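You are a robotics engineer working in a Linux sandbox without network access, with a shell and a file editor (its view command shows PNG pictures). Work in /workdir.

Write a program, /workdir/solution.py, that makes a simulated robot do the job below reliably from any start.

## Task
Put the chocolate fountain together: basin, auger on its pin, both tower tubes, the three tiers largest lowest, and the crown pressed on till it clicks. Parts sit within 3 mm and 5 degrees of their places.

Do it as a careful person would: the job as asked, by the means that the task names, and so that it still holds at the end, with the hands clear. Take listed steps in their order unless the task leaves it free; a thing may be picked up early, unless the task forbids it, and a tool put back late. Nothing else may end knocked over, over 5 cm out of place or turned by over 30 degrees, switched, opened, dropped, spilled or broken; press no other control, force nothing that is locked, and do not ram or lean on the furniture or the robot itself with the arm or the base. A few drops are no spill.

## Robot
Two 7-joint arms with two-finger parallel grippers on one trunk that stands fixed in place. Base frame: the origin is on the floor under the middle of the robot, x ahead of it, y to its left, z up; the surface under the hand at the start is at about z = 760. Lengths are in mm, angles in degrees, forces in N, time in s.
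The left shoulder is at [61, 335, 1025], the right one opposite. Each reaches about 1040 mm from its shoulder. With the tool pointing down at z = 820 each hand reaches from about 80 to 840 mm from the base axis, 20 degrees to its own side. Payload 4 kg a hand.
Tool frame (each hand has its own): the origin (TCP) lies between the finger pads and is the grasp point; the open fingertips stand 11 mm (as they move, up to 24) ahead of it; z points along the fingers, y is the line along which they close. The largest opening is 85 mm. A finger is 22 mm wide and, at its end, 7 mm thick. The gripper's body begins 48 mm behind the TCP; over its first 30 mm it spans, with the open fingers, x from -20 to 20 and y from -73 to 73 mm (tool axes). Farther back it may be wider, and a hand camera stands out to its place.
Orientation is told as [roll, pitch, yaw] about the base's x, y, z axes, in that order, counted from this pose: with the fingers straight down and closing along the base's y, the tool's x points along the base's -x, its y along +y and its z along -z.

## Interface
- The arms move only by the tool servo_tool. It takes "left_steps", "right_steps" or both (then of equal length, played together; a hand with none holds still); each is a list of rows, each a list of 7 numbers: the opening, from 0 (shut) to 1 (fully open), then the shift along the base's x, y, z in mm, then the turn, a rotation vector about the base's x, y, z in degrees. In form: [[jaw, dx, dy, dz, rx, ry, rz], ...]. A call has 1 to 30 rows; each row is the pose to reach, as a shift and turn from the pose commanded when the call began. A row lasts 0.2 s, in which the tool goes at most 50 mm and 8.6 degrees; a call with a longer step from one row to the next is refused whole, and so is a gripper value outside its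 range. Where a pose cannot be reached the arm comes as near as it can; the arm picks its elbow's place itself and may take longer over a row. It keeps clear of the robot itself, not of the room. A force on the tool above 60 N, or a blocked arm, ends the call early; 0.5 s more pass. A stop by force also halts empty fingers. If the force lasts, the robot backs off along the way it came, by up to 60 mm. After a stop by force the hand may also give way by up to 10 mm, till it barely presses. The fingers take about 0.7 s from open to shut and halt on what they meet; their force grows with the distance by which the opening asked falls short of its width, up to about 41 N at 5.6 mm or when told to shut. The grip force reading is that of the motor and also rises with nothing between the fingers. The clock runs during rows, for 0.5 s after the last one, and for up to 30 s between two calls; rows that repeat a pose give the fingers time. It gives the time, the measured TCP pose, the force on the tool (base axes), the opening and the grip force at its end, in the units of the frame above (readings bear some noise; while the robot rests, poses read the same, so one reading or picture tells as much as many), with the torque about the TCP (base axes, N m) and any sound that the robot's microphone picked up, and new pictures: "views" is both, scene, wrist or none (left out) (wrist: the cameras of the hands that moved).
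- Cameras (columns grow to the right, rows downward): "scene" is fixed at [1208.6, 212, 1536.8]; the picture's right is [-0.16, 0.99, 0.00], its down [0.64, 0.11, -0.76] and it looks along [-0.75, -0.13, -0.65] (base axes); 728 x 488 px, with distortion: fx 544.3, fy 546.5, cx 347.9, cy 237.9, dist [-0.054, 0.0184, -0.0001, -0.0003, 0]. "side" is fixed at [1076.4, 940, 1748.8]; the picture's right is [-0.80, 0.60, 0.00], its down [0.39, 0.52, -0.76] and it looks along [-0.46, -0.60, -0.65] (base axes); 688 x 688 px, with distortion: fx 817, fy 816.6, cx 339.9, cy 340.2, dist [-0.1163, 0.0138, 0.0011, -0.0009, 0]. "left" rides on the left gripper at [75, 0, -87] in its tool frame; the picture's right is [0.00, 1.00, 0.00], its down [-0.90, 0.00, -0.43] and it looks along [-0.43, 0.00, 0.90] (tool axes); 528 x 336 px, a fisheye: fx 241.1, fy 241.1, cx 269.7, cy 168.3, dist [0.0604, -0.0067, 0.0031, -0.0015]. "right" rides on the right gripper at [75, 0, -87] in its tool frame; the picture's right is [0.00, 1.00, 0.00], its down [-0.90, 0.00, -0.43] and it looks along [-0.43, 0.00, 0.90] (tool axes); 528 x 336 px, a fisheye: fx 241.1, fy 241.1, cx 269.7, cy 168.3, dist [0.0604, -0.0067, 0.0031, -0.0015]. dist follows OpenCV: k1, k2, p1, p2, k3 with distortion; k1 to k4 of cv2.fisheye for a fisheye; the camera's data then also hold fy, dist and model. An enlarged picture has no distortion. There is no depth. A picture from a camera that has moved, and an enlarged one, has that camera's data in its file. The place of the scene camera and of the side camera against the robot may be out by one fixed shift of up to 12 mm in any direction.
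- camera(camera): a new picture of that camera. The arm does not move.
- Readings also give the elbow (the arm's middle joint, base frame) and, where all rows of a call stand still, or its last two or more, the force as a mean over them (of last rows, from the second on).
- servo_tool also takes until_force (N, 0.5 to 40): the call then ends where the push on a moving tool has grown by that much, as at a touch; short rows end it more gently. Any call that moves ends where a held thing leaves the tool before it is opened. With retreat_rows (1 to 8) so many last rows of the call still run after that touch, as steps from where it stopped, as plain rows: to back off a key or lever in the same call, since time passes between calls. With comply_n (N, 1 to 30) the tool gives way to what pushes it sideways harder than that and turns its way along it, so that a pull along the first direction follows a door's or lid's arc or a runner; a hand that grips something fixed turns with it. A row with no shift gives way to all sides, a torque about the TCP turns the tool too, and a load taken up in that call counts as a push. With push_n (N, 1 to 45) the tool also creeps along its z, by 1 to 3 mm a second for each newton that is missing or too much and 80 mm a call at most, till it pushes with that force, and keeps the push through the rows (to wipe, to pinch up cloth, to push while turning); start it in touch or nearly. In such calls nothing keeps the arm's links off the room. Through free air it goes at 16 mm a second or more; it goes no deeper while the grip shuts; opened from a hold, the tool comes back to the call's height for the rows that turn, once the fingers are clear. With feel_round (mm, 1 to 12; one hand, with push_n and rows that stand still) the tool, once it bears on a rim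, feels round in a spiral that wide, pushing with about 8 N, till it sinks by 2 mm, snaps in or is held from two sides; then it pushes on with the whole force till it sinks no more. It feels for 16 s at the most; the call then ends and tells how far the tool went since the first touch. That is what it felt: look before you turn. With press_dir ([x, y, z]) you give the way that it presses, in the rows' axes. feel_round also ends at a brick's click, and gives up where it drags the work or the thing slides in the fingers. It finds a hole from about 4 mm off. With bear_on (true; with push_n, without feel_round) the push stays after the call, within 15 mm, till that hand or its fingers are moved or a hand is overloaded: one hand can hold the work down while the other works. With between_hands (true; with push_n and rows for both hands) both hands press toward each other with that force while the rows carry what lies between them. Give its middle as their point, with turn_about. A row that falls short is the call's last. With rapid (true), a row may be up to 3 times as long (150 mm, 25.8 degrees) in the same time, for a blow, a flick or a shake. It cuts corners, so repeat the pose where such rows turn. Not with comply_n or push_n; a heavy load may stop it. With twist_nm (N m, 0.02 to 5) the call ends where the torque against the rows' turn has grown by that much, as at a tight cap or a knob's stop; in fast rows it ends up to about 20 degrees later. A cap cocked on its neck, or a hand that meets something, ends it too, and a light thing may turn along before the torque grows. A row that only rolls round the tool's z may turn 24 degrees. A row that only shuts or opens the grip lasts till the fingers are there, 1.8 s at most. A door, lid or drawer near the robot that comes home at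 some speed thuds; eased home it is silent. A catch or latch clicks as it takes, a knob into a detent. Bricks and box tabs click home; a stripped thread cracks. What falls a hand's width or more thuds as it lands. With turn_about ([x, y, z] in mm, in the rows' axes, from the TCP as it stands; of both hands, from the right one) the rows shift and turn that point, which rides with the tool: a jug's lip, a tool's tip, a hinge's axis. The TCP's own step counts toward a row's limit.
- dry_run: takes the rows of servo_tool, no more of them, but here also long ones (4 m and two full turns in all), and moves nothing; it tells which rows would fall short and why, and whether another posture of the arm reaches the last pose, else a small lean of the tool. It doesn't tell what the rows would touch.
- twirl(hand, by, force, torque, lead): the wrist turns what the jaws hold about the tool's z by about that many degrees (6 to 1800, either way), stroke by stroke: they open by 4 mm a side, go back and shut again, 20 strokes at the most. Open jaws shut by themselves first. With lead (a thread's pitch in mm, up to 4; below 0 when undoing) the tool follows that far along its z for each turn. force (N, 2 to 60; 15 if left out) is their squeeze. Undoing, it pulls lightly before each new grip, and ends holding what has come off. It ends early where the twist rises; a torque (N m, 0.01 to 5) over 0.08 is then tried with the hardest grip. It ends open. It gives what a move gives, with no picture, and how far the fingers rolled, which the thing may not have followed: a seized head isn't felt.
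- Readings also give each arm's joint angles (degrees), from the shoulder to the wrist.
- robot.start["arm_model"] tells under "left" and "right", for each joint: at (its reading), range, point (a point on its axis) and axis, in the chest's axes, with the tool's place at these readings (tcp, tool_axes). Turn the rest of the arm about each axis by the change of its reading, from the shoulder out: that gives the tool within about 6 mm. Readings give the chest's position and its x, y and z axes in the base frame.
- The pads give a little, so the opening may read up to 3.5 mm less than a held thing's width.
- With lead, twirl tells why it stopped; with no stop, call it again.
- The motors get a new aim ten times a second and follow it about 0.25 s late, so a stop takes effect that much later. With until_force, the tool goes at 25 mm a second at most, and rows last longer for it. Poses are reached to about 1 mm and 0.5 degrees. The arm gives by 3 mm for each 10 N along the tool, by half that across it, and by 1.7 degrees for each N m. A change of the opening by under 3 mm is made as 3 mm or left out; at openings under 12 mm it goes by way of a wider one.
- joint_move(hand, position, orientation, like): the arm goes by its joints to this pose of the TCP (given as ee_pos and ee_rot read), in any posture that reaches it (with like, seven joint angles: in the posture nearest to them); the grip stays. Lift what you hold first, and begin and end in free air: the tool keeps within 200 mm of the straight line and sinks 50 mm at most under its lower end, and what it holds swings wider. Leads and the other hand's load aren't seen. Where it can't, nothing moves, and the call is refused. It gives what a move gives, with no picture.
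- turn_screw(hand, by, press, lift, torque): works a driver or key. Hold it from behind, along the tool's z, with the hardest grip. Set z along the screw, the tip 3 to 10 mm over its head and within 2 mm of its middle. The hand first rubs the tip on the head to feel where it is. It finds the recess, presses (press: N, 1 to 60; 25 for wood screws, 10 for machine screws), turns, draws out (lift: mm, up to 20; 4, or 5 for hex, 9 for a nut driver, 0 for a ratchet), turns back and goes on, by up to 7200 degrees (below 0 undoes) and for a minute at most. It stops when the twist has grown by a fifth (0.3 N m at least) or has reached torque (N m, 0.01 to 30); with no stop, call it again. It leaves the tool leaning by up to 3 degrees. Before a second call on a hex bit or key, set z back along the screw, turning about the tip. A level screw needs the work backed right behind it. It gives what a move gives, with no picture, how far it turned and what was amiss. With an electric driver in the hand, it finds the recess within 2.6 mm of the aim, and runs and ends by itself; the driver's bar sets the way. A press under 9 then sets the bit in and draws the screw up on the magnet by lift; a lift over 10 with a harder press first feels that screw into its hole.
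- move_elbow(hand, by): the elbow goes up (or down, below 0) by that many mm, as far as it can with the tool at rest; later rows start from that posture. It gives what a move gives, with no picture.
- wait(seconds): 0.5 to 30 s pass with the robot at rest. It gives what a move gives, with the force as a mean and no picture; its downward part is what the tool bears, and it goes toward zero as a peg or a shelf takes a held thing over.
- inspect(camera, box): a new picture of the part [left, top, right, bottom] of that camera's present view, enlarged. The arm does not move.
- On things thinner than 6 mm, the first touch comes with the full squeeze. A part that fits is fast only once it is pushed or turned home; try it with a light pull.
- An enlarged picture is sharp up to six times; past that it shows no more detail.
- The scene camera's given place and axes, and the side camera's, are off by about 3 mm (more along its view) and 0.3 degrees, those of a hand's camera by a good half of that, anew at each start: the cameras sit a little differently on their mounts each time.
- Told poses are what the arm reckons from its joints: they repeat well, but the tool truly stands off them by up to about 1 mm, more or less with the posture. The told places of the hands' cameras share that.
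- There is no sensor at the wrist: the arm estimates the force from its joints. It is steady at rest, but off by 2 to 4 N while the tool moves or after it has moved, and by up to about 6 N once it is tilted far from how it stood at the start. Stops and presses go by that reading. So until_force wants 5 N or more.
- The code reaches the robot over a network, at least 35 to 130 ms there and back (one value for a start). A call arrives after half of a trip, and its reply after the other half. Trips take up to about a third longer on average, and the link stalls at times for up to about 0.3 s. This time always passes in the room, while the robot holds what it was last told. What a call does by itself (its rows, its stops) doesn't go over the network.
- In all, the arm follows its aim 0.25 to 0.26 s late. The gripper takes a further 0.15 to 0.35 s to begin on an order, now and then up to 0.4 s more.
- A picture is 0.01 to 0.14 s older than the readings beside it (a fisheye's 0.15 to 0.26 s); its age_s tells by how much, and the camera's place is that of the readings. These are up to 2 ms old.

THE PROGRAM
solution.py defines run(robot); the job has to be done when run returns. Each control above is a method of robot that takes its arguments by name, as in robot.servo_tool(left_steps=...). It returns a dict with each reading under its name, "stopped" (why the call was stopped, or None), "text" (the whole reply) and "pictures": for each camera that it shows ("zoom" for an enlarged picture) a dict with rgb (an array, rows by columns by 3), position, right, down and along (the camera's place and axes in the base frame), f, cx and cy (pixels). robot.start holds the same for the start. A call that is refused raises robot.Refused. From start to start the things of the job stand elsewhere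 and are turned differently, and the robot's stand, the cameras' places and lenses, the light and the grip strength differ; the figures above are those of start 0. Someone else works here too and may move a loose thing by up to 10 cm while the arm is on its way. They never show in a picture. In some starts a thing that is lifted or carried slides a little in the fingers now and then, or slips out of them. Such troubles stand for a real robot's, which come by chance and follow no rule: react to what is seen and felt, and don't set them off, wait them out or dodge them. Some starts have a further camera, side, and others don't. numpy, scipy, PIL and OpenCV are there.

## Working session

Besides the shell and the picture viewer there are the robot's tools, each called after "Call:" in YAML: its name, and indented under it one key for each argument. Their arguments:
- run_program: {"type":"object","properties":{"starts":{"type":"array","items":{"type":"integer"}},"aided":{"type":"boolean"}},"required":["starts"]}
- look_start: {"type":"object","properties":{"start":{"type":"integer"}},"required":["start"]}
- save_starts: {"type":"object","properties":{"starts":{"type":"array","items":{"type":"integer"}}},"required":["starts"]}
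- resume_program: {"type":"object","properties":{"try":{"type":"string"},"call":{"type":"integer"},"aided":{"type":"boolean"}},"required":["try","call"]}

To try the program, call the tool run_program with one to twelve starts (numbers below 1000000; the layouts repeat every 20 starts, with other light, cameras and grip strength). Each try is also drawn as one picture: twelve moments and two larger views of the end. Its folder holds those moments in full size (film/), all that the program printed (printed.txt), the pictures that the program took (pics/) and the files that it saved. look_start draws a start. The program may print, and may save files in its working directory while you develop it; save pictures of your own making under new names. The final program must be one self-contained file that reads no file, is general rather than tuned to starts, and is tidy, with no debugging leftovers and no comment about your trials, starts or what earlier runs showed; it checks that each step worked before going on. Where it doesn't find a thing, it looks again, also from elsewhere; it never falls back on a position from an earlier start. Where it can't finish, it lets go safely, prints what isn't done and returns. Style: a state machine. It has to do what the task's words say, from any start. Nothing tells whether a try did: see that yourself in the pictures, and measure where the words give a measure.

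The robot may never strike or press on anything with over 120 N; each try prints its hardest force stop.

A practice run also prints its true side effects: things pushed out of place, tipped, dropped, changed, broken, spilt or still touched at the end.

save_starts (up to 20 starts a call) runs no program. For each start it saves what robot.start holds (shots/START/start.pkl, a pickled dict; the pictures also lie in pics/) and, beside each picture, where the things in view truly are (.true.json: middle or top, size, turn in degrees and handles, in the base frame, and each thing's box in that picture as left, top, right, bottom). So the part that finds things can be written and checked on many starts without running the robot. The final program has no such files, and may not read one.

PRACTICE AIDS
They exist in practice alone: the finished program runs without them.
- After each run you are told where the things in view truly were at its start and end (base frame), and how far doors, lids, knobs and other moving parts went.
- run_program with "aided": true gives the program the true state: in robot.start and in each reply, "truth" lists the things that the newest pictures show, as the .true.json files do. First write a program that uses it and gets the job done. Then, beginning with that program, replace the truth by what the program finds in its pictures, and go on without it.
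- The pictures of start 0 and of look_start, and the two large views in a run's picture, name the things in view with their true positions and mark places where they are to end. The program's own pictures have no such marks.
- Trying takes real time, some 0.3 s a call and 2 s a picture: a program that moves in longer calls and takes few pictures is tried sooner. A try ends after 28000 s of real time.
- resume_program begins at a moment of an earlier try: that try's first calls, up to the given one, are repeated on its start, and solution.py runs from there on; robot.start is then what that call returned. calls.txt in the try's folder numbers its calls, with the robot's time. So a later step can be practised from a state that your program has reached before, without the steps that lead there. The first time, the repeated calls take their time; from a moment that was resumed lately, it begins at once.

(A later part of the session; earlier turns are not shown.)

```bash
cd /workdir; cat src/3_vision.py src/4_survey.py
```

```text
# ---------------------------------------------------------------------------- pictures

def edge_field(image, blur):
    """Squared colour gradient as a vector at twice its angle, so that its sign drops out."""
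    smooth = cv2.GaussianBlur(np.float32(image), (0, 0), blur)
    gx = cv2.Sobel(smooth, -1, 1, 0, scale=1 / 8)
    gy = cv2.Sobel(smooth, -1, 0, 1, scale=1 / 8)
    return np.dstack([(gx * gx - gy * gy).mean(2), (2 * gx * gy).mean(2)])


def levelled(edges, faint):
    """The edge field with all edges well above the faint ones made equally strong."""
    return edges / (np.linalg.norm(edges, axis=-1, keepdims=True) + faint ** 2)


def doubled(normals):
    x, y = normals[..., 0], normals[..., 1]
    return np.stack([x * x - y * y, 2 * x * y], -1)


def sample(image, uv):
    return cv2.remap(image, np.float32(uv), None, cv2.INTER_LINEAR)


class View:
    """One picture of a hand camera, with the hand as it stood."""

    def __init__(self, picture, camera, hand, opening):
        self.picture = picture
        self.camera = camera
        self.hand = hand
        self.in_the_way = [(hand, opening)]
        self.doubt = 0.0        # how far its place may be out against other views
        self.shrunk = {}

    @cached_property
    def edges(self):
        return edge_field(self.picture['rgb'], 1.1)

    def coarse_edges(self, shrink):
        if shrink not in self.shrunk:
            small = cv2.resize(self.picture['rgb'], None, fx=shrink, fy=shrink, interpolation=cv2.INTER_AREA)
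            self.shrunk[shrink] = levelled(edge_field(small, 0.7), 3.0)
        return self.shrunk[shrink]

    def project(self, points):
        pic = self.picture
        local = self.camera.to_local(points)
        off_axis = np.hypot(local[..., 0], local[..., 1]) + 1e-9
        if pic.get('model') == 'fisheye':
            angle = np.minimum(np.arctan2(off_axis, local[..., 2]), 1.5)
            scale = angle * np.polyval([*pic['dist'][::-1], 1], angle ** 2) / off_axis
        else:
            scale = 1 / np.maximum(local[..., 2], 1)
        return local[..., :2] * scale[..., None] * [pic['f'], pic.get('fy', pic['f'])] + [pic['cx'], pic['cy']]

    def pixels_per_mm(self, point):
        return self.picture['f'] / np.linalg.norm(point - self.camera.p)

    def normals(self, points, directions):
        along = unit(self.project(points + 0.1 * directions) - self.project(points))
        return along[:, ::-1] * [1, -1]

    def shows(self, points):
        """Which points lie in the picture and clear of the hands."""
        uv = self.project(points)
        shown = ((uv > 3) & (uv < np.array(self.picture['rgb'].shape[1::-1]) - 4)).all(-1)
        for hand, opening in self.in_the_way:
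            shown &= ~hand_hides(opening, hand.to_local(points), hand.to_local(self.camera.p))
        return shown

    def nearest_edges(self, uv, normals, width):
        """For each point: how far along its normal the edges near it lie, and how clear they are."""
        step = max(0.5, width / 6)
        offsets = step * np.arange(-np.ceil(3 * width / step) - 1, np.ceil(3 * width / step) + 2)
        found = sample(self.edges, uv[:, None] + offsets[:, None] * normals[:, None])
        along = np.maximum((found * doubled(normals)[:, None]).sum(-1), 0)
        before, at, after = along[:, :-2], along[:, 1:-1], along[:, 2:]
        clarity = (at / (np.linalg.norm(found[:, 1:-1], axis=-1) + 1e-6)) ** 3 * at / (at + 4)
        where = offsets[1:-1] + step * np.clip((after - before) / (2 * (2 * at - before - after) + 1e-6), -0.5, 0.5)
        weight = ((at > before) & (at >= after)) * clarity * np.exp(-0.5 * (where / width) ** 2)
        return (weight * where).sum(1) / (weight.sum(1) + 1e-9), weight.max(1)


def visible_outline(view, shape, pose, others=()):
    """The shape's edges that the view should show, in the shape's frame."""
    points, directions = shape.outline(pose.to_local(view.camera.p))
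    world = pose.to_world(points)
    shown = view.shows(world)
    for body, at in [(shape, pose), *others]:
        shown[shown] = ~body.hides(at.to_local(world[shown]), at.to_local(view.camera.p))
    return points[shown], directions[shown]


def align(traces, place, spread, widths):
    """Finds the q that lays edge points on the pictures' edges, and tells how well they lie.

    traces holds (view, points, directions), place(q, view) gives the points' frame, spread is how
    far each number of q is thought to be from zero, and widths how far to search in each round.
    """
    traces = [trace for trace in traces if len(trace[1])]
    spread = np.maximum(np.array(spread, float), 1e-4)
    q, match = np.zeros(len(spread)), [np.zeros(1)]
    for width in widths:
        stiffness, pull, match = np.diag(spread ** -2), -q / spread ** 2, []
        for view, points, directions in traces:
            pose = place(q, view)
            world = pose.to_world(points)
            scale = view.pixels_per_mm(world.mean(0))
            uv, normals = view.project(world), view.normals(world, directions @ pose.axes.T)
            offset, weight = view.nearest_edges(uv, normals, max(min(width, 1 + 2 * view.doubt) * scale, 0.7))
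            moved = np.array([view.project(place(q + 0.01 * e, view).to_world(points)) for e in np.eye(len(q))])
            slope = ((moved - uv) * normals).sum(-1) / (0.01 * scale)
            stiffness += 2 * (slope * weight) @ slope.T
            pull += 2 * (slope * weight) @ (offset / scale)
            match.append(weight)
        q = q + np.linalg.solve(stiffness, pull)
    return q, float(np.concatenate(match or [np.zeros(1)]).mean())


def shift_scores(traces, pose, shifts):
    """Roughly how well the edge points lie on the pictures' edges after each of the shifts."""
    total, count = np.zeros(len(shifts)), 1
    for view, points, directions in traces:
        if len(points):
            world = pose.to_world(points)
            shrink = 1 / np.ceil(view.pixels_per_mm(world.mean(0)) / 2)
            uv = (view.project(world + shifts[:, None]) + 0.5) * shrink - 0.5
            found = sample(view.coarse_edges(shrink), uv)
            total += (found * doubled(view.normals(world, directions @ pose.axes.T))).sum((1, 2))
            count += len(points)
    return total / count


def grid(first, second, reach, step=1.0):
    """Shifts along two directions, out to the reach."""
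    steps = np.arange(-reach, reach + step / 2, step)
    return (steps[:, None, None] * first + steps[:, None] * second).reshape(-1, 3)


def level_grid(reach):
    return grid(*np.eye(3)[:2], reach)


ROUGH = (3.0, 3.0, 3.0, 2.0, 2.0, 1.5)
FINE = (1.0, 1.0, 0.7, 0.7, 0.5, 0.5, 0.35, 0.35, 0.35)


def fit(views, shape, guesses, shifts, spread, others=(), axes=None, tries=6):
    """The pose near one of the guesses at which the shape's edges match the views best, and the match (0 to 1).

    spread is the doubt that the shifts leave: three shifts and three turns, in these axes or the shape's own.
    """
    def traces(pose):
        return [(view, *visible_outline(view, shape, pose, others)) for view in views]

    starts = []
    for guess in guesses:
        scores = shift_scores(traces(guess), guess, shifts)
        for _ in range(3):
            best = scores.argmax()
            starts.append((scores[best], guess.shifted(shifts[best])))
            scores[np.linalg.norm(shifts - shifts[best], axis=1) < 2.5] = -1
    results = []
    for score, start in sorted(starts, key=lambda s: -s[0])[:tries]:
        if score > -1:
            middle = Pose(start.to_world(UP * shape.height / 2), start.axes if axes is None else axes)

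            def place(q, view=None, middle=middle, rest=middle.inverse() @ start):
                return (middle.nudged(q[:6]) @ rest).shifted(q[6:] * (view.doubt if view else 0))

            q, match = align(traces(start), place, [*spread, 1, 1, 1], ROUGH * any(view.doubt for view in views) + FINE)
            results.append((place(q), match))
    return max(results, key=lambda result: result[1])


# ---------------------------------------------------------------------------- finding things

def grounded(solid):
    """The solid cells (z, x, y) without specks and without what floats."""
    labels, _ = ndimage.label(solid)
    return solid & (np.bincount(labels[:4].ravel(), minlength=labels.max() + 1) > 30)[labels]


class Survey:
    """Several views from above, laid over each other in level planes across the table."""

    CORNER, SIZE, CELL, BORDER = np.array([120.0, -762.0]), (390, 762), 2.0, 60
    FINE_CELL, REACH = 1.5, 1.2
    ONE = 127                   # the maps are kept as bytes, with this many steps from 0 to 1

    def __init__(self, views):
        self.views = views
        self.flats = [self.flatten(view) for view in views]
        self.layers = {}

    def flatten(self, view):
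        """The view as a camera that looks straight down would have it.

        Its channels: weight, not bare table, the edge field (two), perhaps not bare table, and the colour (three).
        """
        height = view.camera.p[2] - TABLE
        count = int(self.REACH * height / (2 * self.FINE_CELL))
        steps = (np.arange(count) - (count - 1) / 2) * 4 * self.FINE_CELL
        dx, dy = np.meshgrid(steps, steps, indexing='ij')
        points = view.camera.p + np.dstack([dx, dy, 0 * dx - height])

        def enlarge(coarse):
            return cv2.resize(np.float32(coarse), (4 * count, 4 * count))

        image = np.float32(sample(view.picture['rgb'], enlarge(view.project(points))))
        shown = enlarge(cv2.erode(np.uint8(view.shows(points)), np.ones((3, 3)))) > 0.5
        weight = shown * enlarge((1 + (dx ** 2 + dy ** 2) / height ** 2) ** -3)
        pixels = image[shown][::7]
        brightness = pixels.mean(1)
        darker = (brightness > np.percentile(brightness, 15)) & (brightness <= np.percentile(brightness, 50))
        relative = cv2.GaussianBlur(image, (0, 0), 0.8) / np.median(pixels[darker], axis=0)
        covered = (relative.max(2) > 1.55) | (np.ptp(relative, axis=2) > 0.35)
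        suspect = cv2.dilate(np.uint8(covered | (np.ptp(relative, axis=2) > 0.25)), np.ones((3, 3)))
        colour = np.log(relative + 0.1)
        channels = weight, covered, levelled(edge_field(image, 0.8), 5.0), suspect, colour - colour.mean(2, keepdims=True)
        return np.dstack([np.uint8(np.round(self.ONE * (np.clip(channel, -1, 1) + 1.0))) for channel in channels])

    def lay(self, z, cell):
        """The channels of each view in turn, as they fall on the plane at that height."""
        size = tuple(int(n * self.CELL / cell) for n in self.SIZE[::-1])
        for view, flat in zip(self.views, self.flats):
            eye = view.camera.p
            gain = (eye[2] - TABLE) / max(eye[2] - z, 1) / self.FINE_CELL
            x, y = (self.CORNER - eye[:2]) * gain + (len(flat) - 1) / 2
            warp = np.array([[gain * cell, 0, y], [0, gain * cell, x]])
            laid = cv2.warpAffine(flat, warp, size, flags=cv2.INTER_LINEAR | cv2.WARP_INVERSE_MAP, borderValue=[self.ONE] * 4)
            yield np.moveaxis(laid, 2, 0).astype(np.float32, order='C') / self.ONE - 1

    def layer(self, point, stride):
        """The views' mean cover and edge field at the point, for each shift of it to a cell."""
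        z = 4 * round(point[2] / 4)
        if z not in self.layers:
            count, cover, weights, edges = 0, 0, 0.2, 0
            for laid in self.lay(z, self.CELL):
                seen = laid[0] > 0.03
                count, cover = count + seen, cover + seen * laid[1]
                weights, edges = weights + laid[0], edges + laid[0] * laid[2:4]
            planes = [(cover / np.maximum(count, 3)) ** 4, *(edges / weights)]
            self.layers[z] = [np.pad(np.int8(np.round(self.ONE * cv2.GaussianBlur(np.float32(plane), (0, 0), 0.7))), self.BORDER)
                              for plane in planes]
        i, j = np.int32(np.round(point[:2] / self.CELL)) + self.BORDER
        return [np.float32(plane[i:i + self.SIZE[0]:stride, j:j + self.SIZE[1]:stride]) / self.ONE for plane in self.layers[z]]

    def score(self, shape, pose, stride):
        """How much the views look like the shape, for each shift of the pose to a cell."""
        eye = pose.to_local(UP * (TABLE + 400))
        points, directions = shape.outline(eye, fine=False)
        keep = ~shape.hides(points, eye) & (abs(directions @ pose.axes[2]) < 0.5)
        normals = np.float32(doubled(unit((directions[keep] @ pose.axes.T)[:, :2]) * [1, -1]))
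        total = 0
        for point, normal in zip(pose.to_world(points[keep]), normals):
            _, even, odd = self.layer(point, stride)
            total = total + even * normal[0] + odd * normal[1]
        total /= len(normals)
        if shape.slender and (shape is AUGER or abs(pose.z[2]) < 0.5):
            spine = pose.to_world(np.outer(np.linspace(0.15, 0.9, 7) * shape.height, UP))
            across = unit(np.cross(pose.z, UP))[None] if abs(pose.z[2]) < 0.5 else np.eye(3)[:2]
            flanks = (spine[:, None] + np.vstack([across, -across]) * (shape.radius + 7)).reshape(-1, 3)
            total += 0.7 * (np.mean([self.layer(p, stride)[0] for p in spine], 0)
                            - np.mean([self.layer(p, stride)[0] for p in flanks], 0))
        return total

    def candidates(self, shape, rests, count):
        """The most likely poses of the shape with their scores, given the ways in which it may rest."""
        stride = 1 if len(rests) < 5 else 2
        scores = np.array([self.score(shape, rest, stride) for rest in rests])
        best = scores.max(0)
        peaks = np.argwhere(best == ndimage.maximum_filter(best, 24 // stride + 1))
        peaks = peaks[np.argsort(-best[tuple(peaks.T)])[:count]]
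        return [(best[i, j], rests[scores[:, i, j].argmax()].shifted([*(self.CORNER + self.CELL * stride * np.array([i, j])), 0]))
                for i, j in peaks]

    def hull(self, cell):
        """Cells (z from the table up, x, y) through which hardly any view sees the bare table."""
        solid, doubtful = [], []
        for z in np.arange(TABLE + cell, TABLE + 290, cell):
            laid = np.array(list(self.lay(z, cell)))
            seen = laid[:, 0] > 0.03
            count = seen.sum(0)
            bare = (seen & (laid[:, 4] < 0.5)).sum(0)
            colour = laid[:, 5:] * seen[:, None]
            variance = ((colour ** 2).sum(0) - colour.sum(0) ** 2 / np.maximum(count, 1)).sum(0)
            solid.append((bare <= count // 6) & (count >= 2 + (z > TABLE + 50)) & (variance < 0.09 * count))
            doubtful.append(bare == 0)
        solid = ndimage.binary_opening(solid, np.ones((1, 2, 2)))
        solid = grounded(solid)
        for k in range(1, len(solid)):
            solid[k] |= solid[k - 1] & doubtful[k]
        return solid


def standing(level=TABLE):
    return Pose(UP * level)


def lying(shape, yaw):
    """On its side as it comes to rest, with the middle over the origin and the top end toward the yaw."""
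    pitches = np.radians(np.arange(-8, 8, 0.25))[:, None]
    r, z = shape.envelope.T
    heights = (r * np.cos(pitches) + (z - shape.height / 2) * np.sin(pitches)).max(1)
    axes = rotation([0, 0, yaw]) @ rotation([0, 90 + np.degrees(pitches[heights.argmin(), 0]), 0])
    return Pose(UP * (TABLE + heights.min()) - axes[:, 2] * shape.height / 2, axes)
```

```bash
cd /workdir; cat src/5_arm.py src/6_plan.py
```

```text
# ---------------------------------------------------------------------------- the arms

CEILING = 1060.0                # a hand that keeps above this clears everything on the table
WRIST = 310.0                   # how far the wrist's bend lies behind the TCP


class Trouble(Exception):
    """A step did not go as planned."""


class NoWay(Trouble):
    """The robot refused a call, and nothing has moved."""


class Kinematics:
    """An arm's joints, to judge poses before going there and to choose the posture for them."""

    EASY = np.array([10, 25, -30, 75, 10, 85, 0.0])
    ROOM = np.array([25, 20, 25, 15, 25, 12, 35.0])

    def __init__(self, model, chest):
        self.at, self.limits = np.array(model['at']), np.array(model['range'])
        self.points = chest.to_world(np.array(model['point']))
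        self.axes = unit(np.array(model['axis'])) @ chest.axes.T
        self.tool = chest @ Pose(model['tcp'], Rotation.from_matrix(np.transpose(model['tool_axes'])).as_matrix())

    def chain(self, joints):
        """For each row of joint angles: the TCP, the tool's axes, and each joint's point and axis."""
        turn, shift = np.tile(np.eye(3), (len(joints), 1, 1)), np.zeros((len(joints), 3))
        points, axes = [], []
        for point, axis, angle in zip(self.points, self.axes, (joints - self.at).T):
            points.append(turn @ point + shift)
            axes.append(turn @ axis)
            turn = turn @ rotation(np.outer(angle, axis))
            shift = points[-1] - turn @ point
        return turn @ self.tool.p + shift, turn @ self.tool.axes, np.stack(points, 1), np.stack(axes, 1)

    def solve(self, poses, near=None):
        """A posture for each pose (elbow up, or near the given ones) and its strain, infinite if out of reach."""
        places, frames = np.array([pose.p for pose in poses]), np.array([pose.axes for pose in poses])
        joints = np.tile(self.EASY, (len(poses), 1)) if near is None else np.array(near, float)
        low, high = self.limits[:, 0] + self.ROOM, self.limits[:, 1] - self.ROOM
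        for _ in range(30):
            tcp, tool, points, axes = self.chain(joints)
            error = np.hstack([places - tcp, 5 * rotation_vector(frames @ tool.transpose(0, 2, 1))])
            slope = np.concatenate([np.radians(np.cross(axes, tcp[:, None] - points)), 5 * axes], 2)
            over = joints - joints.clip(low, high)
            weight = 0.02 * (over != 0) + [0, 0, 0.002, 0, 0, 0, 0]
            pull = -0.02 * over - 0.002 * (joints - self.EASY) * [0, 0, 1, 0, 0, 0, 0]
            step = np.linalg.solve(slope @ slope.transpose(0, 2, 1) + np.eye(7) * (weight[:, None] + 0.02),
                                   slope @ error[..., None] + pull[..., None])[..., 0]
            joints = joints + step * 25 / np.maximum(abs(step).max(1, keepdims=True), 25)
            joints = wrap(joints) if near is None else joints
        straightened = np.maximum([40, 15] - abs(joints[:, [3, 5]]), 0)
        strain = 10 * ((over / self.ROOM) ** 2).sum(1) + ((straightened / 5) ** 2).sum(1) + ((joints[:, 2] - self.EASY[2]) / 60) ** 2
        sound = (np.linalg.norm(error, axis=1) < 3) & (abs(over) < self.ROOM - 3).all(1) & (points[:, 3, 2] > 1150)
        return joints, np.where(sound, strain, np.inf)


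class Arm:
    """One arm with its hand and camera."""

    def __init__(self, robot, side):
        self.robot, self.side = robot, side
        start = robot.start
        self.kinematics = Kinematics(start['arm_model'][side], Pose(start['chest position'], np.transpose(start['chest axes'])))
        self.sounds = ''
        self.note(start)
        self.jaw = min(self.opening, 85.0)
        self.lens = start['pictures'][side]
        axes = np.transpose([self.lens[key] for key in ('right', 'down', 'along')])
        self.mount = self.pose.inverse() @ Pose(self.lens['position'], Rotation.from_matrix(axes).as_matrix())

    def note(self, reply):
        def read(name):
            return np.array(reply[f'{self.side}_{name}'], float)

        self.pose = Pose(read('ee_pos'), Rotation.from_euler('xyz', read('ee_rot'), degrees=True).as_matrix() @ FINGERS_DOWN)
        self.opening, self.force, self.joints = float(read('grip_width')), read('force'), read('joint angles')
        self.sounds += str(reply.get('heard') or '')
        return reply

    def call(self, control, **arguments):
        try:
            return self.note(getattr(self.robot, control)(**arguments))
        except self.robot.Refused as refusal:
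            raise NoWay(str(refusal)) from refusal

    def row(self, pose):
        turn = rotation_vector(pose.axes @ self.pose.axes.T)
        return [float(x) for x in (self.jaw / 85, *(pose.p - self.pose.p), *turn)]

    def play(self, rows, **options):
        """Plays the rows and tells what stopped them, if anything did."""
        return self.call('servo_tool', **{f'{self.side}_steps': rows}, **options)['stopped']

    def slide(self, goal, step=35.0, **options):
        """Goes straight toward the goal and tells what stopped the hand, if anything did."""
        distance, angle = self.pose.gap_to(goal)
        count = int(max(1, np.ceil(distance / step), np.ceil(angle / 7.5)))
        if count > 28:
            return self.slide(self.pose.toward(goal, 0.5), step, **options) or self.slide(goal, step, **options)
        return self.play([self.row(self.pose.toward(goal, k / count)) for k in range(1, count + 1)], **options)

    def move(self, *goals, step=35.0, **options):
        """Goes through the goals, which must be free and in reach."""
        for goal in goals:
            stopped = max(self.pose.gap_to(goal)) > 0.5 and self.slide(goal, step, **options)
            if stopped:
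                raise Trouble(stopped)
            distance, angle = self.pose.gap_to(goal)
            if distance > 6 or angle > 4:
                raise Trouble(f'the {self.side} hand fell short of its goal')

    def back_off(self, rise, step=10.0):
        """Goes straight up, also where the arm has to unbend first or the parting from a thing ends a call."""
        goal = self.pose.shifted(UP * rise)
        if self.slide(goal, step) or self.pose.gap_to(goal)[0] > 3:
            self.move(goal, step=step)

    def can_follow(self, goals):
        rows = [self.row(goal) for goal in goals]
        return 'every row is in reach' in self.robot.dry_run(**{f'{self.side}_steps': rows})['text']

    def swing(self, goal, posture):
        """Goes by the joints, so as to arrive in a posture near that one."""
        angles = Rotation.from_matrix(goal.axes @ FINGERS_DOWN).as_euler('xyz', degrees=True)
        posture = self.kinematics.solve([goal], [posture])[0][0]
        reply = self.call('joint_move', hand=self.side, position=goal.p.tolist(), orientation=angles.tolist(),
                          like=[float(angle) for angle in posture])
        if reply['stopped']:
            raise Trouble(reply['stopped'])

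    def within_reach(self, pose):
        """The pose, drawn toward the shoulder as far as the reach demands."""
        wrist = pose.p - WRIST * pose.z - self.kinematics.points[1]
        spare = np.sqrt(max(700 ** 2 - wrist[2] ** 2, 0)) - np.hypot(*wrist[:2])
        return pose.shifted(unit(wrist * [1, 1, 0]) * min(0, spare))

    def aloft(self, pose):
        """The pose raised over the ceiling."""
        lowest = pose.to_world(hand_points(85))[:, 2].min()
        return self.within_reach(pose.shifted(UP * max(0, CEILING - lowest)))

    def rise(self):
        if self.pose.to_world(hand_points(85))[:, 2].min() < CEILING - 5:
            self.slide(self.aloft(self.pose))

    def fly(self, goal, posture=None, halvings=2):
        """Takes the empty hand over everything to the goal, or to over it if it lies under the ceiling."""
        posture = self.kinematics.solve([goal])[0][0] if posture is None else posture
        self.rise()
        try:
            self.swing(self.aloft(goal), posture)
        except NoWay:
            if not halvings:
                raise
            middle = (self.joints + posture) / 2
            tcp, tool, _, _ = self.kinematics.chain(middle[None])
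            self.fly(Pose(tcp[0], tool[0]), middle, halvings - 1)
            self.fly(goal, posture, halvings - 1)

    def set_jaw(self, opening):
        self.jaw = float(np.clip(opening, 0, 85))
        self.play([self.row(self.pose)] * 2)

    def settle(self):
        self.call('wait', seconds=0.5)

    def view(self, picture=None):
        """A view from where the hand is; without a picture it only tells what would be seen."""
        return View(picture or self.lens, self.pose @ self.mount, self.pose, self.opening)

    def look(self):
        self.settle()
        return self.view(self.robot.camera(camera=self.side)['pictures'][self.side])

    def look_at(self, shape, pose, margin=14.0):
        """An enlarged view of the shape at that pose."""
        self.settle()
        view = self.view()
        uv = view.project(pose.to_world(shape.surface))
        size = np.array(self.lens['rgb'].shape[1::-1])
        half = np.clip(np.ptp(uv, axis=0).max() / 2 + margin * view.pixels_per_mm(pose.p), 40, size[1] / 2 - 2)
        middle = np.clip((uv.min(0) + uv.max(0)) / 2, half + 1, size - half - 1)
        box = [int(x) for x in (*(middle - half), *(middle + half))]
        return self.view(self.robot.inspect(camera=self.side, box=box)['pictures']['zoom'])

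    def lookout(self, target, slants, yaws, distance=None):
        """The easiest of the yaws from which to see the target at the first slant in reach: a pose and its posture."""
        for slant in slants:
            inward = np.clip(slant, 5, 22)
            away = distance or max((CEILING + 105 - target[2]) / np.cos(np.radians(slant)), 190)
            sight = self.mount.p + away * rotation([0, -inward, 0]) @ UP
            poses = [Pose(target - axes @ sight, axes) for axes in (hand_axes(yaw, inward - slant) for yaw in yaws)]
            postures, strain = self.kinematics.solve(poses)
            best = np.argmin(strain + abs(postures - self.joints).max(1) / 100)
            if np.isfinite(strain[best]):
                return poses[best], postures[best]
        raise Trouble(f'the {self.side} hand cannot get a view of it')


# ---------------------------------------------------------------------------- planning

class Room:
    """What is in the way: the things that have been found, and the hull of whatever else was seen."""

    CELL = 6.0

    def __init__(self):
        self.things = {}
        self.distances = None
        self.blocked = []       # poses that a hand could not get down to
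        self.cleared = []       # middle and radius of where parts stood on the bare table

    def others(self, *names):
        return [thing for name, thing in self.things.items() if name not in names]

    def take_hull(self, survey):
        solid = survey.hull(self.CELL)
        cells = np.argwhere(solid)
        points = cells[:, [1, 2, 0]] * self.CELL + [*survey.CORNER, TABLE + self.CELL]
        for shape, pose in self.things.values():
            local = pose.to_local(points)
            inside = shape.radius + 10 - np.hypot(local[:, 0], local[:, 1])
            shadow = (inside > 0) & (local[:, 2] < shape.height + 10 + 1.5 * inside) & pose.upright
            solid[tuple(cells[shadow | (shape.distance(local) < 14)].T)] = False
        solid = np.pad(np.moveaxis(grounded(solid), 0, 2), ((0, 0), (0, 0), (0, 10)))
        self.distances = np.zeros(solid.shape, np.float32)
        for cells, sign in ((~solid, 1), (solid, -1)):
            self.distances[cells] = sign * self.CELL * (ndimage.distance_transform_edt(cells)[cells] - 0.5)

    def clearances(self, points, *ignored):
        """For sets of points (..., n, 3): how near each set comes to the hull (below 0 inside), and to each thing."""
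        cells = np.moveaxis((points - [*Survey.CORNER, TABLE + self.CELL]) / self.CELL, -1, 0)
        gaps = [ndimage.map_coordinates(self.distances, cells, order=1, mode='nearest')]
        gaps += [shape.distance(pose.to_local(points)) for shape, pose in self.others(*ignored)]
        return np.stack([gap.min(-1) for gap in gaps], -1)

    def crowding(self, poses, points, *ignored):
        """A cost for each pose of the points, and for the way straight up from it."""
        world = np.array([[pose.to_world(points) + UP * rise for rise in (0, 25, 60, 110)] for pose in poses])
        gaps = self.clearances(world, *ignored).min(1)
        low = world[:, 0, :, 2].min(1) < TABLE + 1.5
        blocked = [any(pose.gap_to(other)[0] < 20 and min(abs(np.diag(pose.axes.T @ other.axes))) > 0.9 for other in self.blocked)
                   for pose in poses]
        hits = (gaps[:, 1:] < 2).sum(1) + blocked + 0.2 * (gaps[:, 0] < 2)
        return ((np.maximum(22 - gaps, 0) / 4) ** 2).sum(1) + 150 * hits + np.where(low, np.inf, 0)

    def free_spots(self, part):
        """Places where the part could be set down with room all round it."""
        spots = [middle + rotation([0, 0, yaw]) @ [radius - part.shape.radius - 15, 0, 0]
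                 for middle, radius in self.cleared if radius > part.shape.radius + 15 for yaw in range(0, 360, 60)]
        return [spot for spot in spots if self.clearances(spot + part.shape.surface, part.name).min() > 45]

    def way_up(self, pose, points, name):
        """A level shift, mostly none, after which the points can rise past whatever overhangs them."""
        shifts = [np.zeros(3)] + [rotation([0, 0, yaw]) @ [reach, 0, 0] for reach in (20, 35, 50) for yaw in range(0, 360, 30)]
        world = pose.to_world(points)
        costs = []
        for shift in shifts:
            steps = [shift / 2] + [shift + UP * rise for rise in range(0, 130, 12)]
            gaps = self.clearances(world + np.array(steps)[:, None], name).min(0)
            costs.append((np.maximum(12 - gaps, 0) ** 2).sum() + np.linalg.norm(shift))
        return shifts[int(np.argmin(costs))]

    def way_across(self, arm, goal, points, name, climb=0.0, floor=TABLE + 40):
        """Poses that take the points clear across to over the goal, climbing to its height at that share of the way.

        The way is as low as it can be, so that a fall does little harm.
        """
        def at(pose, z):
            return arm.within_reach(pose.shifted(UP * (z - pose.p[2])))

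        between = arm.pose.toward(goal, climb)
        for low in arm.pose.p[2] + np.arange(0, 400, 10):
            high = max(low, goal.p[2])
            way = [at(arm.pose, low), at(between, low), at(between, high), at(goal, high)]
            world = np.array([a.toward(b, share).to_world(points) for a, b in zip(way, way[1:]) for share in np.linspace(0, 1, 20)])
            lowest = world[..., 2].min()
            if lowest > CEILING - 20 or (lowest > floor and self.clearances(world, name).min() > 18):
                break
        return way


@dataclass
class Plan:
    """How one hand takes one part to one place."""

    arm: Arm
    grip: Grip
    opening: float
    hand: Pose                  # in the part's frame
    goal: Pose                  # of the part
    pick_posture: np.ndarray
    place_posture: np.ndarray
    cramped: float              # how much of the cost comes from what is round the part
    cost: float
    aside: bool = False


def arrivals(arm, poses, rise):
    """Postures and costs for coming down to the poses from that rise, best from the arm's own side."""
    postures, costs = arm.kinematics.solve(poses)
    costs += arm.kinematics.solve([pose.shifted(UP * rise) for pose in poses], postures)[1]
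    return postures, costs + [max(0, 4 * pose.z[1] * SIDE[arm.side]) ** 3 for pose in poses]


def plans_for(arm, part, grips, room, goals, rise):
    """Ways for the arm to take the part to one of the goals, to which it comes down from that rise."""
    pose = room.things[part.name][1]
    down = -pose.axes[2]
    for rank, grip in enumerate(grips):
        spins = np.arange(0, 360, 15) if pose.upright else [np.degrees(np.arctan2(down[1], down[0])) + 180 * (grip.lean > 0)]
        hands = [grip.hand(spin) for spin in spins]
        picks = [pose @ hand for hand in hands]
        postures, costs = arm.kinematics.solve(picks)
        costs += arm.kinematics.solve([pick.shifted(UP * 70) for pick in picks], postures)[1] / 2
        costs += arm.kinematics.solve([arm.aloft(pick) for pick in picks], postures)[1] / 2 + rank * (4 if pose.upright else 0.3)
        openings = np.minimum(grip.width + np.array([22, 10]), 85)
        crowding = np.array([room.crowding(picks, hand_points(opening), part.name) for opening in openings]) + [[0], [6]]
        costs += crowding.min(0)
        for k in np.argsort(costs)[:3]:
            if np.isfinite(costs[k]):
                places = [goal @ hands[k] for goal in goals]
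                ends, extra = arrivals(arm, places, rise)
                extra += room.crowding(places, hand_points(grip.width + 14), part.name) + abs(ends - postures[k]).max(1) / 30
                j = np.argmin(extra)
                if np.isfinite(extra[j]):
                    yield Plan(arm, grip, float(openings[crowding[:, k].argmin()]), hands[k], goals[j], postures[k], ends[j],
                               crowding[:, k].min(), costs[k] + extra[j])
```

```bash
cd /workdir; cat src/7_job.py
```

```text
# ---------------------------------------------------------------------------- the job

def rests(shape):
    """Sets of poses in which a loose part may be found."""
    if not shape.slender:
        return [[standing()]]
    return [[standing(), standing(TABLE + STAND)], [lying(shape, yaw) for yaw in range(0, 360, 10)]]


def measure(view, shape, guess, others, reach=8):
    """The pose of a loose part near the guess, and how many times over it matches well enough."""
    middle = guess.to_world(UP * shape.height / 2)
    spins = range(0, 360, 20) if shape is AUGER else [0]
    if guess.upright:
        levels = [TABLE, TABLE + STAND] if shape.slender else [TABLE]
        poses = [Pose([*middle[:2], level]) for level in levels]
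        spread, enough = [1.5, 1.5, 0.5, 0, 0, 10 * (shape is AUGER)], 0.45
    else:
        yaw = np.degrees(np.arctan2(guess.z[1], guess.z[0]))
        poses = [lying(shape, yaw + turn + end).shifted(middle * [1, 1, 0]) for turn in range(-8, 9, 4) for end in (0, 180)]
        spread, enough = [1.5, 1.5, 0.5, 0.5, 0.5, 3], 0.26
    guesses = [pose.nudged([0, 0, 0, 0, 0, spin]) for pose in poses for spin in spins]
    pose, match = fit([view], shape, guesses, level_grid(reach), spread, others, np.eye(3))
    return pose, match / enough


class Job:
    """The state machine: each state is a method that returns the next one."""

    TRIES = 5                   # for each part

    def __init__(self, robot):
        self.arms = {side: Arm(robot, side) for side in SIDE}
        self.room = Room()
        self.todo = list(PARTS)
        self.tries = self.descents = 0
        self.axis = None        # the base's foot
        self.pin = None         # its pose, turned as its square pin is, when that was last measured
        self.arm = self.plan = self.held = self.picked_at = None
        self.watching = False   # whether the other hand has the tower in view

    def run(self):
        state = self.survey
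        while state:
            try:
                state = state()
            except Trouble as trouble:
                print(f'{self.part.name if self.todo else "end"}: {trouble}')
                self.tries += 1
                state = self.recover if self.tries < self.TRIES + 2 else None
        print('Not done: ' + ', '.join(part.name for part in self.todo) if self.todo else 'The fountain is together.')

    @property
    def part(self):
        return self.todo[0]

    @property
    def built(self):
        return [part for part in PARTS if part not in self.todo]

    @property
    def watcher(self):
        return next(arm for arm in self.arms.values() if arm is not self.arm)

    @property
    def clicked(self):
        return self.part.shape is CROWN and any('snap' in arm.sounds for arm in self.arms.values())

    def on_axis(self, point):
        return np.hypot(*(point - self.axis)[:2]) < 20

    def seat_of(self, part, yaw=0.0):
        return Pose(self.axis + UP * part.seat, rotation([0, 0, yaw]))

    def set_axis(self, point):
        self.axis = np.array([point[0], point[1], TABLE])
        self.room.things['base'] = (BASE, Pose(self.axis))
        self.room.things.update({part.name: (part.shape, self.seat_of(part)) for part in self.built})

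    # ------------------------------------------------------------------ looking

    def park(self, arm, watching=False):
        """Takes the hand out of the way, or only so far aside that it has the tower in view."""
        sign = SIDE[arm.side]
        if watching:
            arm.fly(*arm.lookout(self.axis + UP * 70, (50, 42), -sign * np.array([60, 75, 90])))
        else:
            arm.fly(Pose([280, 560 * sign, 1100], hand_axes(30 * sign)))

    def use(self, arm, *poses):
        """Gives the work at these poses to this arm. The other watches the tower unless it would be in the way there."""
        points = [pose.p - back * pose.z for pose in poses for back in (0, WRIST)]
        watching = self.axis is not None and all(SIDE[arm.side] * (self.axis - point)[1] < 140 for point in points)
        if arm is not self.arm or watching != self.watching:
            self.arm, self.watching = arm, None
            self.park(self.watcher, watching)
            self.watching = watching
        return arm

    def arm_for(self, point):
        middle = 0 if self.axis is None else self.axis[1] / 2
        return self.arms['left' if point[1] > middle + 20 else 'right']

    def close_look(self, shape, pose, arm=None, yaws=range(0, 360, 30)):
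        middle = pose.to_world(UP * shape.height / 2)
        arm = arm or self.arm_for(middle)
        lookout, posture = arm.lookout(middle, (20, 35, 50), yaws)
        self.use(arm, lookout).fly(lookout, posture)
        return arm.look_at(shape, pose, 22)

    def survey(self):
        """Looks over the whole table, from other places each time, and finds what is still loose."""
        self.arm, views = None, []
        offset = np.array([(0, 0), (-35, 50), (30, -50)][self.tries % 3])
        for side, arm in self.arms.items():
            self.use(arm).set_jaw(85)
            for x, y, yaw, lean in ((350, 450, 30, 0), (350, 150, 10, 0), (560, 170, 10, -15), (560, 450, 30, -15),
                                    (660, 310, 20, -20), (560, 450, 180, 0), (560, 150, 180, 0)):
                arm.fly(Pose([x + offset[0], (y + offset[1]) * SIDE[side], 1085], hand_axes(yaw * SIDE[side], lean)))
                views.append((arm, arm.look()))
        self.find_base(Survey([view for _, view in views]))
        for arm, view in views:
            view.camera = view.hand @ arm.mount
        survey = Survey([view for _, view in views])
        self.find_parts(survey)
        survey.layers.clear()
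        self.room.take_hull(survey)
        return self.approach if self.part.name in self.room.things else self.search_tower

    def search_tower(self):
        """Looks for the part on the tower, in its seat or caught higher up."""
        part = self.part
        spins = self.pin.yaw + np.arange(0, 360, 30) if part.shape is AUGER else [0]
        guesses = [self.seat_of(part, spin).shifted(UP * rise) for rise in np.arange(0, self.clear_of_tower() + 2, 3) for spin in spins]
        view = self.close_look(part.shape, guesses[len(guesses) // 2])
        pose, match = fit([view], part.shape, guesses, level_grid(3), [1.5, 1.5, 2, 3, 3, 10], self.room.others(part.name))
        if match < 0.42:
            raise Trouble('it is nowhere to be seen')
        self.room.things[part.name] = (part.shape, pose)
        return self.verify if self.seated(pose) else self.approach

    def find_base(self, survey):
        shape, level = (BASIN, PARTS[0].seat) if self.built else (BASE, 0)
        for _, guess in survey.candidates(shape, [standing(TABLE + level)], 3):
            tower = [(part.shape, guess.shifted(UP * (part.seat - level))) for part in self.built[1:]]
            pose, match = fit([self.close_look(shape, guess)], shape, [guess], level_grid(8), [2, 2, 3, 0, 0, 0], tower)
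            if match > 0.5:
                self.set_axis(pose.p)
                if self.pin is None or (len(self.built) < 2 and np.linalg.norm(self.axis - self.pin.p) > 5):
                    pins = [self.calibrate(arm, shape, level) for arm in self.arms.values()]
                    self.set_axis(np.mean([pin.p for pin in pins], 0))
                    self.pin = Pose(self.axis, rotation([0, 0, square_mean([pin.yaw for pin in pins], 1)]))
                return
        raise Trouble('the base is nowhere to be seen')

    def calibrate(self, arm, shape, level):
        """Finds how the camera truly sits on the hand, and the pose of the base, from views all round it or its basin."""
        self.use(arm)
        mark, views = Pose(self.axis + UP * level), []
        for yaw, slant, distance in ((0, 20, 330), (0, 20, 230), (90, -30, 270), (180, 20, 230), (270, 10, 330)):
            pose, posture = arm.lookout(self.axis + UP * 60, (slant, slant + 15), (yaw + np.array([0, 20, 40])) * SIDE[arm.side], distance)
            arm.fly(pose, posture)
            arm.move(pose, until_force=10)
            views.append(arm.look_at(shape, mark, 8))
            views[-1].doubt = 1.0

        def place(q, view):
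            return view.camera @ view.camera.nudged(q[:6]).inverse() @ mark.shifted(q[6:])

        q, match = align([(view, *visible_outline(view, shape, mark)) for view in views], place,
                         [2.5, 2.5, 2.5, 0.25, 0.25, 0.25, 3, 3, 0.5], ROUGH + FINE)
        if match < 0.55:
            raise Trouble('the views of the base do not agree')
        arm.mount = arm.mount.nudged(q[:6])
        for view in views:
            view.camera, view.doubt = view.hand @ arm.mount, 0.0
        base = mark.shifted(q[6:] - UP * level)
        pins = [fit([view], PIN, [base.nudged([0, 0, 0, 0, 0, yaw]) for yaw in range(0, 90, 10)],
                    grid(*np.eye(3)[:2], 1, 0.5), [0.5, 0.5, 0, 0, 0, 6]) for view in views]
        return base.nudged([0, 0, 0, 0, 0, square_mean([pin.yaw for pin, _ in pins], [match for _, match in pins])])

    def find_parts(self, survey):
        """Goes over the likely places with a close look at each, until every loose part is found."""
        for part in self.todo:
            self.room.things.pop(part.name, None)
        seen = []
        for count in (2, 6):
            for kind in (0, 1):
                likely = [(score, part, pose) for part in self.todo if part.name not in self.room.things
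                          for poses in rests(part.shape)[kind:kind + 1]
                          for score, pose in survey.candidates(part.shape, poses, count + 2)]
                for score, part, guess in sorted(likely, key=lambda entry: -entry[0]):
                    middle = guess.to_world(UP * part.shape.height / 2)
                    taken = any(np.hypot(*(middle - pose.to_world(UP * shape.height / 2))[:2]) < shape.radius
                                for shape, pose in self.room.things.values())
                    tried = any(k == kind and np.hypot(*(middle - point)[:2]) < 6 for k, point in seen)
                    if part.name in self.room.things or taken or tried or score < (0.42, 0.8)[kind] - 0.04 * (count - 2):
                        continue
                    seen.append((kind, middle))
                    self.identify(part.shape, guess)

    def identify(self, shape, guess):
        """Notes which of the missing parts, if any, is at the guess."""
        try:
            view = self.close_look(shape, guess)
        except Trouble:
            return
        middle = guess.to_world(UP * shape.height / 2)
        found = [(*measure(view, part.shape, Pose(middle - guess.z * part.shape.height / 2, guess.axes), self.room.others()), part)
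                 for part in self.todo if part.name not in self.room.things and (guess.upright or part.side_grips)]
        pose, match, part = max(found, key=lambda entry: entry[1])
        if match > 1:
            self.room.things[part.name] = (part.shape, self.find_spin(pose) if part.shape is AUGER and pose.upright else pose)

    def find_spin(self, auger):
        """The standing auger's pose, turned as the end of its flight shows when seen from its own side."""
        for _ in range(2):
            try:
                view = self.close_look(AUGER, auger, yaws=auger.yaw + np.array([172, 180, 188]))
            except Trouble:
                break
            before, _ = fit([view], AUGER, [auger], level_grid(3), [1.5, 1.5, 0.5, 0, 0, 0], self.room.others())
            turned = [before.nudged([0, 0, 0, 0, 0, spin]) for spin in range(-60, 61, 3)]
            after, match = fit([view], FLIGHT_END, turned, level_grid(0), [0.1, 0.1, 0, 0, 0, 3])
            auger = after if match > 0.5 else before
            if before.gap_to(auger)[1] < 12:
                break
        return auger

    def still_there(self, arm):
        """Measures the part afresh from where the hand is, and gives the pose in which to take it."""
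        shape, pose = self.room.things[self.part.name]
        turns = [0] if pose.upright else [-4, 0, 4]
        middle = Pose(pose.to_world(UP * shape.height / 2))
        guesses = [middle.nudged([0, 0, 0, 0, 0, turn]) @ middle.inverse() @ pose for turn in turns]
        pose, match = fit([arm.look_at(shape, pose)], shape, guesses, level_grid(5),
                          [1.5, 1.5, 0.5, 0, 0, 2 * (not pose.upright)], self.room.others(self.part.name), np.eye(3))
        if match < (0.33 if pose.upright else 0.2):
            raise Trouble('it is no longer where it was')
        self.room.things[self.part.name] = (shape, pose)
        return pose @ self.plan.hand

    # ------------------------------------------------------------------ taking a part

    def cheapest(self, grips, goals, rise):
        """The best plan of both arms; one that reaches over into the other's half counts for less."""
        near = self.arm_for(self.room.things[self.part.name][1].p)
        plans = [plan for arm in self.arms.values() if goals for plan in plans_for(arm, self.part, grips, self.room, goals, rise)]
        return min(plans, key=lambda plan: plan.cost + 60 * (plan.arm is not near), default=None)

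    def choose_plan(self):
        """Straight to the tower if there is room for the grip which that takes, and else to a free spot first."""
        part = self.part
        pose = self.room.things[part.name][1]
        grips = part.grips if pose.upright else part.side_grips
        seats = [self.seat_of(part, self.pin.yaw + yaw) for yaw in range(0, 360, 90 if part.shape is AUGER else 15)]
        plan = self.cheapest(grips, seats, self.clear_of_tower() + 25)
        if (plan is None or plan.cramped > 60) and not self.on_axis(pose.p) and self.tries < self.TRIES:
            spots = [Pose(spot, rotation([0, 0, yaw])) for spot in self.room.free_spots(part) for yaw in range(0, 360, 45)]
            aside = self.cheapest(grips + part.spare_grips * pose.upright, spots, 40)
            if aside and (plan is None or aside.cramped + 30 < plan.cramped):
                plan, aside.aside = aside, True
        if plan is None:
            raise Trouble('neither hand can take it')
        return plan

    def approach(self):
        """Chooses hand and grip, and brings the open hand to just above the part."""
        if self.part.name not in self.room.things:
            return self.survey
        self.plan = self.choose_plan()
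        pick = self.room.things[self.part.name][1] @ self.plan.hand
        arm = self.use(self.plan.arm, pick, self.plan.goal @ self.plan.hand)
        arm.fly(pick, self.plan.pick_posture)
        arm.set_jaw(85)
        arm.move(self.still_there(arm).shifted(UP * 70), step=25)
        return self.grasp

    def grasp(self):
        arm, grip = self.arm, self.plan.grip
        pick = self.still_there(arm)
        arm.set_jaw(self.plan.opening)
        arm.move(pick.shifted(UP * 45))
        if arm.slide(pick, 10, until_force=7):
            self.room.blocked.append(pick)
            raise Trouble('the fingers met something on their way down to it')
        if arm.pose.gap_to(self.still_there(arm))[0] > 4:
            raise Trouble('it is not between the fingers')
        arm.set_jaw(0)
        shape, pose = self.room.things[self.part.name]
        self.descents = 0
        self.held, self.picked_at = arm.pose.inverse() @ pose, arm.pose
        if abs(arm.opening - grip.width) > 4:
            raise Trouble(f'the fingers hold {arm.opening:.0f} mm and not {grip.width:.0f}')
        if pose.upright and pose.p[2] < TABLE + STAND / 2:
            self.room.cleared.append((np.array([*pose.p[:2], TABLE]), shape.radius))
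        return self.carry

    def holds(self):
        self.arm.settle()
        return self.arm.opening > self.plan.grip.width - 5

    def load(self):
        """Points all over the hand and what it holds, in the tool frame."""
        return np.vstack([hand_points(self.plan.grip.width), self.held.to_world(self.part.shape.surface)])

    def hand_for(self, rise, turn=0):
        """The hand's pose that holds the part that far over its seat."""
        return self.seat_of(self.part, self.plan.goal.yaw + turn).shifted(UP * rise) @ self.held.inverse()

    def clear_of_tower(self):
        """How far over its seat the part is clear of the tower's top."""
        return max([BASE.height] + [part.seat + part.shape.height for part in self.built]) - self.part.seat

    def transport(self, goal, then, posture):
        """Takes the held part across to the goal, from where the hand can go on to the next."""
        arm, load, name = self.arm, self.load(), self.part.name
        way = self.room.way_across(arm, goal, load, name, self.where_to_climb(goal))
        if arm.can_follow([*way, goal, then]):
            arm.move(*way, step=30)
        else:
            up, *_, over = self.room.way_across(arm, goal, load, name, floor=CEILING - 60)
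            arm.move(up, step=30)
            arm.swing(over, posture)
        arm.move(goal, step=20)

    def where_to_climb(self, goal):
        """The last share of the way to the goal at which the held part is over the bare table."""
        shape = self.part.shape
        start, end = ((hand @ self.held).to_world(UP * shape.height / 2) * [1, 1, 0] for hand in (self.arm.pose, goal))
        shares = np.linspace(0, 1, 21)
        patch = np.vstack([circle(radius, TABLE + level)[0] for radius in (5, shape.radius) for level in (10, 80)])
        gaps = self.room.clearances((start + shares[:, None] * (end - start))[:, None] + patch, self.part.name)
        return max(shares[gaps.min(1) > 25], default=0.0)

    def lift_off_tower(self):
        if self.on_axis(self.arm.pose.to_world(self.held.p)):
            self.arm.back_off(max(0, self.clear_of_tower() + 25 - self.height_over_seat()))

    def set_down(self):
        """Lowers the held part until it stands on something, and lets go of it."""
        arm = self.arm
        drop = (arm.pose @ self.held).to_world(self.part.shape.surface)[:, 2].min() - TABLE
        arm.slide(arm.pose.shifted(-UP * (drop + 10)), 8, until_force=6)
        self.room.things[self.part.name] = (self.part.shape, arm.pose @ self.held)
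        self.let_go()

    def carry(self):
        """Lifts the part, out from under what may overhang it, and takes it to the tower or the free spot."""
        arm = self.arm
        self.lift_off_tower()
        lifted = arm.pose.shifted(UP * (20 if (arm.pose @ self.held).upright else 8))
        shift = self.room.way_up(lifted, self.load(), self.part.name)
        arm.move(lifted, lifted.shifted(shift) if shift.any() else lifted.shifted(UP * 20), step=8)
        self.picked_at = self.picked_at.shifted(shift)
        if self.plan.aside:
            goal = self.plan.goal @ self.held.inverse()
            self.transport(goal.shifted(UP * 30), goal, self.plan.place_posture)
            self.set_down()
            self.tries += 1
            return self.approach
        self.transport(self.hand_for(self.clear_of_tower() + 25), self.hand_for(-8), self.plan.place_posture)
        return self.line_up

    # ------------------------------------------------------------------ putting it on

    def side_view(self, shape, pose):
        """What the other hand sees of the shape, past the working hand."""
        view = self.watcher.look_at(shape, pose)
        view.in_the_way.append((self.arm.pose, self.arm.opening))
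        return view

    def check_tower(self):
        """Has the other hand see that the tower is still there, follows it, and tells how far off that hand sees it."""
        name = 'basin' if self.built else 'base'
        shape, pose = self.room.things[name]
        others = self.room.others(name, self.part.name) + [(self.part.shape, self.arm.pose @ self.held)]
        found, match = fit([self.side_view(shape, pose)], shape, [pose], level_grid(8), [2, 2, 0.5, 0, 0, 0], others)
        if match < 0.25:
            raise Trouble('the tower is no longer where it was')
        if np.linalg.norm(found.p - pose.p) < 4:
            return found.p - pose.p
        self.set_axis(found.p)
        return np.zeros(3)

    def check_grip(self, error):
        """Sees with both hands' cameras how the part sits in the fingers now."""
        arm, shape = self.arm, self.part.shape
        pads, pose = arm.pose @ Pose(self.plan.grip.point), arm.pose @ self.held
        views = [arm.look_at(shape, pose), self.side_view(shape, pose)]
        views[1].camera, views[1].doubt = views[1].camera.shifted(-error), 0.7
        plane, spread = (arm.pose.axes[:, 0], arm.pose.z), [1.5, 0.7, 1.5, 0.3, 1.5, 2]
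        swung = [pads.nudged([0, 0, 0, 0, tilt, 0]) @ pads.inverse() @ pose for tilt in range(-24, 25, 4)]
        firm = fit(views, shape, [pose], grid(*plane, 1), spread, axes=arm.pose.axes)
        slid = fit(views, shape, swung, grid(*plane, 12, 1.2), spread, axes=arm.pose.axes)
        pose, match = slid if slid[1] > firm[1] + 0.04 else firm
        if match < 0.33:
            raise Trouble('it sits badly in the fingers')
        self.held = arm.pose.inverse() @ pose

    def check_hold(self):
        if not self.holds():
            raise Trouble('it has slipped out of the fingers')

    def line_up(self):
        self.use(self.arm)
        self.check_hold()
        self.check_grip(self.check_tower())
        self.arm.move(self.hand_for(self.clear_of_tower() + 8), step=15)
        return self.lower

    def height_over_seat(self):
        return self.arm.pose.to_world(self.held.p)[2] - self.seat_of(self.part).p[2]

    def sink(self):
        """Lets the part down until it meets something, and tells whether that is its seat."""
        self.arm.slide(self.arm.pose.shifted(-UP * (self.height_over_seat() + 8)), 8, until_force=8)
        self.check_hold()
        return self.height_over_seat() < 2.5 or self.clicked

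    def feel_round(self):
        self.arm.play([self.arm.row(self.arm.pose)] * 2, push_n=9, feel_round=4, press_dir=[0, 0, -1])
        return self.sink()

    def turn_onto_pin(self):
        """Tries the auger's socket on the square pin at one turn after another."""
        for turn in (7, -7, 14, -14, 21, -21, 28, -28, 35, -35, 42, -42):
            self.arm.back_off(4)
            self.arm.move(self.hand_for(self.height_over_seat(), turn))
            if self.sink():
                return True
        return False

    def lower(self):
        """Lets the part down, feels for the way on where it stops too soon, and lifts it for a new look if that fails."""
        if self.sink() or self.feel_round() or (self.turn_onto_pin() if self.part.shape is AUGER else self.feel_round()):
            return self.release
        self.descents += 1
        if self.descents == 3:
            raise Trouble(f'it stops {self.height_over_seat():.0f} mm short of its seat')
        self.lift_off_tower()
        return self.line_up

    def let_go(self):
        self.arm.set_jaw(max(self.arm.opening, self.plan.grip.width) + 14)
        self.held = None
        self.arm.back_off(30)

    def release(self):
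        self.room.things[self.part.name] = (self.part.shape, self.arm.pose @ self.held)
        self.let_go()
        self.arm.move(self.arm.pose.shifted(UP * max(self.clear_of_tower(), 10)), step=20)
        return self.verify

    def seated(self, pose):
        off = pose.p - self.seat_of(self.part).p
        return np.hypot(*off[:2]) < 2.8 and abs(off[2]) < 2.8 and angle_between(pose.z, UP) < 4

    def verify(self):
        """Looks whether the part sits in its place."""
        part, arm = self.part, self.arm
        seat = self.seat_of(part, self.room.things[part.name][1].yaw)
        arm.rise()
        arm.set_jaw(85)
        view = self.close_look(part.shape, seat, arm)
        pose, match = fit([view], part.shape, [seat], level_grid(3), [1.5, 1.5, 2, 1.5, 1.5, 3], self.room.others(part.name))
        self.room.things[part.name] = (part.shape, pose)
        if match < 0.3 or not self.seated(pose):
            raise Trouble('it does not sit in its place')
        return self.press if part.shape is CROWN and not self.clicked else self.next_part

    def press(self):
        """Lays the fingers flat across the crown and presses, a little harder each time, till it clicks."""
        crown = Pose(self.room.things[self.part.name][1].p)
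        poses = [crown @ FLAT_ON_CROWN.hand(spin) for spin in range(0, 360, 15)]
        crowding = self.room.crowding(poses, hand_points(FLAT_ON_CROWN.width), self.part.name)
        ways = [(cost + crowded + abs(posture - arm.joints).max() / 100 + 20 * (arm is not self.arm), arm, pose, posture)
                for arm in self.arms.values() for pose, crowded, posture, cost in zip(poses, crowding, *arrivals(arm, poses, 130))]
        _, arm, pose, posture = min(ways, key=lambda way: way[0])
        self.use(arm, pose).fly(pose, posture)
        arm.set_jaw(FLAT_ON_CROWN.width)
        arm.move(pose.shifted(UP * 15), step=25)
        if not arm.slide(pose.shifted(-UP * 8), 4, until_force=8):
            raise Trouble('the fingers do not meet it')
        for force in (15, 25, 35, 45):
            if not self.clicked:
                arm.play([arm.row(arm.pose)] * 12, push_n=force, press_dir=[0, 0, -1])
        for _ in range(3):
            if not self.clicked and arm.force[2] < 52:
                arm.slide(arm.pose.shifted(-UP * 1.5), 0.5)
        arm.back_off(40)
        if not self.clicked:
            raise Trouble('it has not clicked')
        return self.verify

    def next_part(self):
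        self.todo.pop(0)
        self.tries = 0
        for arm in self.arms.values():
            arm.sounds = ''
        return self.approach if self.todo else self.finish

    # ------------------------------------------------------------------ ending and mending

    def take_back(self):
        """Brings the held part back over where it was taken, if the hand can get there."""
        arm = self.arm
        try:
            if np.hypot(*(arm.pose.p - self.picked_at.p)[:2]) > 5:
                self.lift_off_tower()
                self.transport(self.picked_at.shifted(UP * 30), self.picked_at, self.plan.pick_posture)
        except Trouble as trouble:
            print(f'{self.part.name}: {trouble}')

    def recover(self):
        """Frees the hand, putting back what it holds, and starts over on the part or gives up."""
        if self.held is not None and self.holds():
            self.take_back()
            self.set_down()
        elif self.held is not None:
            self.let_go()
        for arm in self.arms.values():
            arm.rise()
        return self.survey if self.todo and self.tries < self.TRIES else self.finish

    def finish(self):
        for arm in self.arms.values():
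            self.park(arm)


def run(robot):
    Job(robot).run()
```

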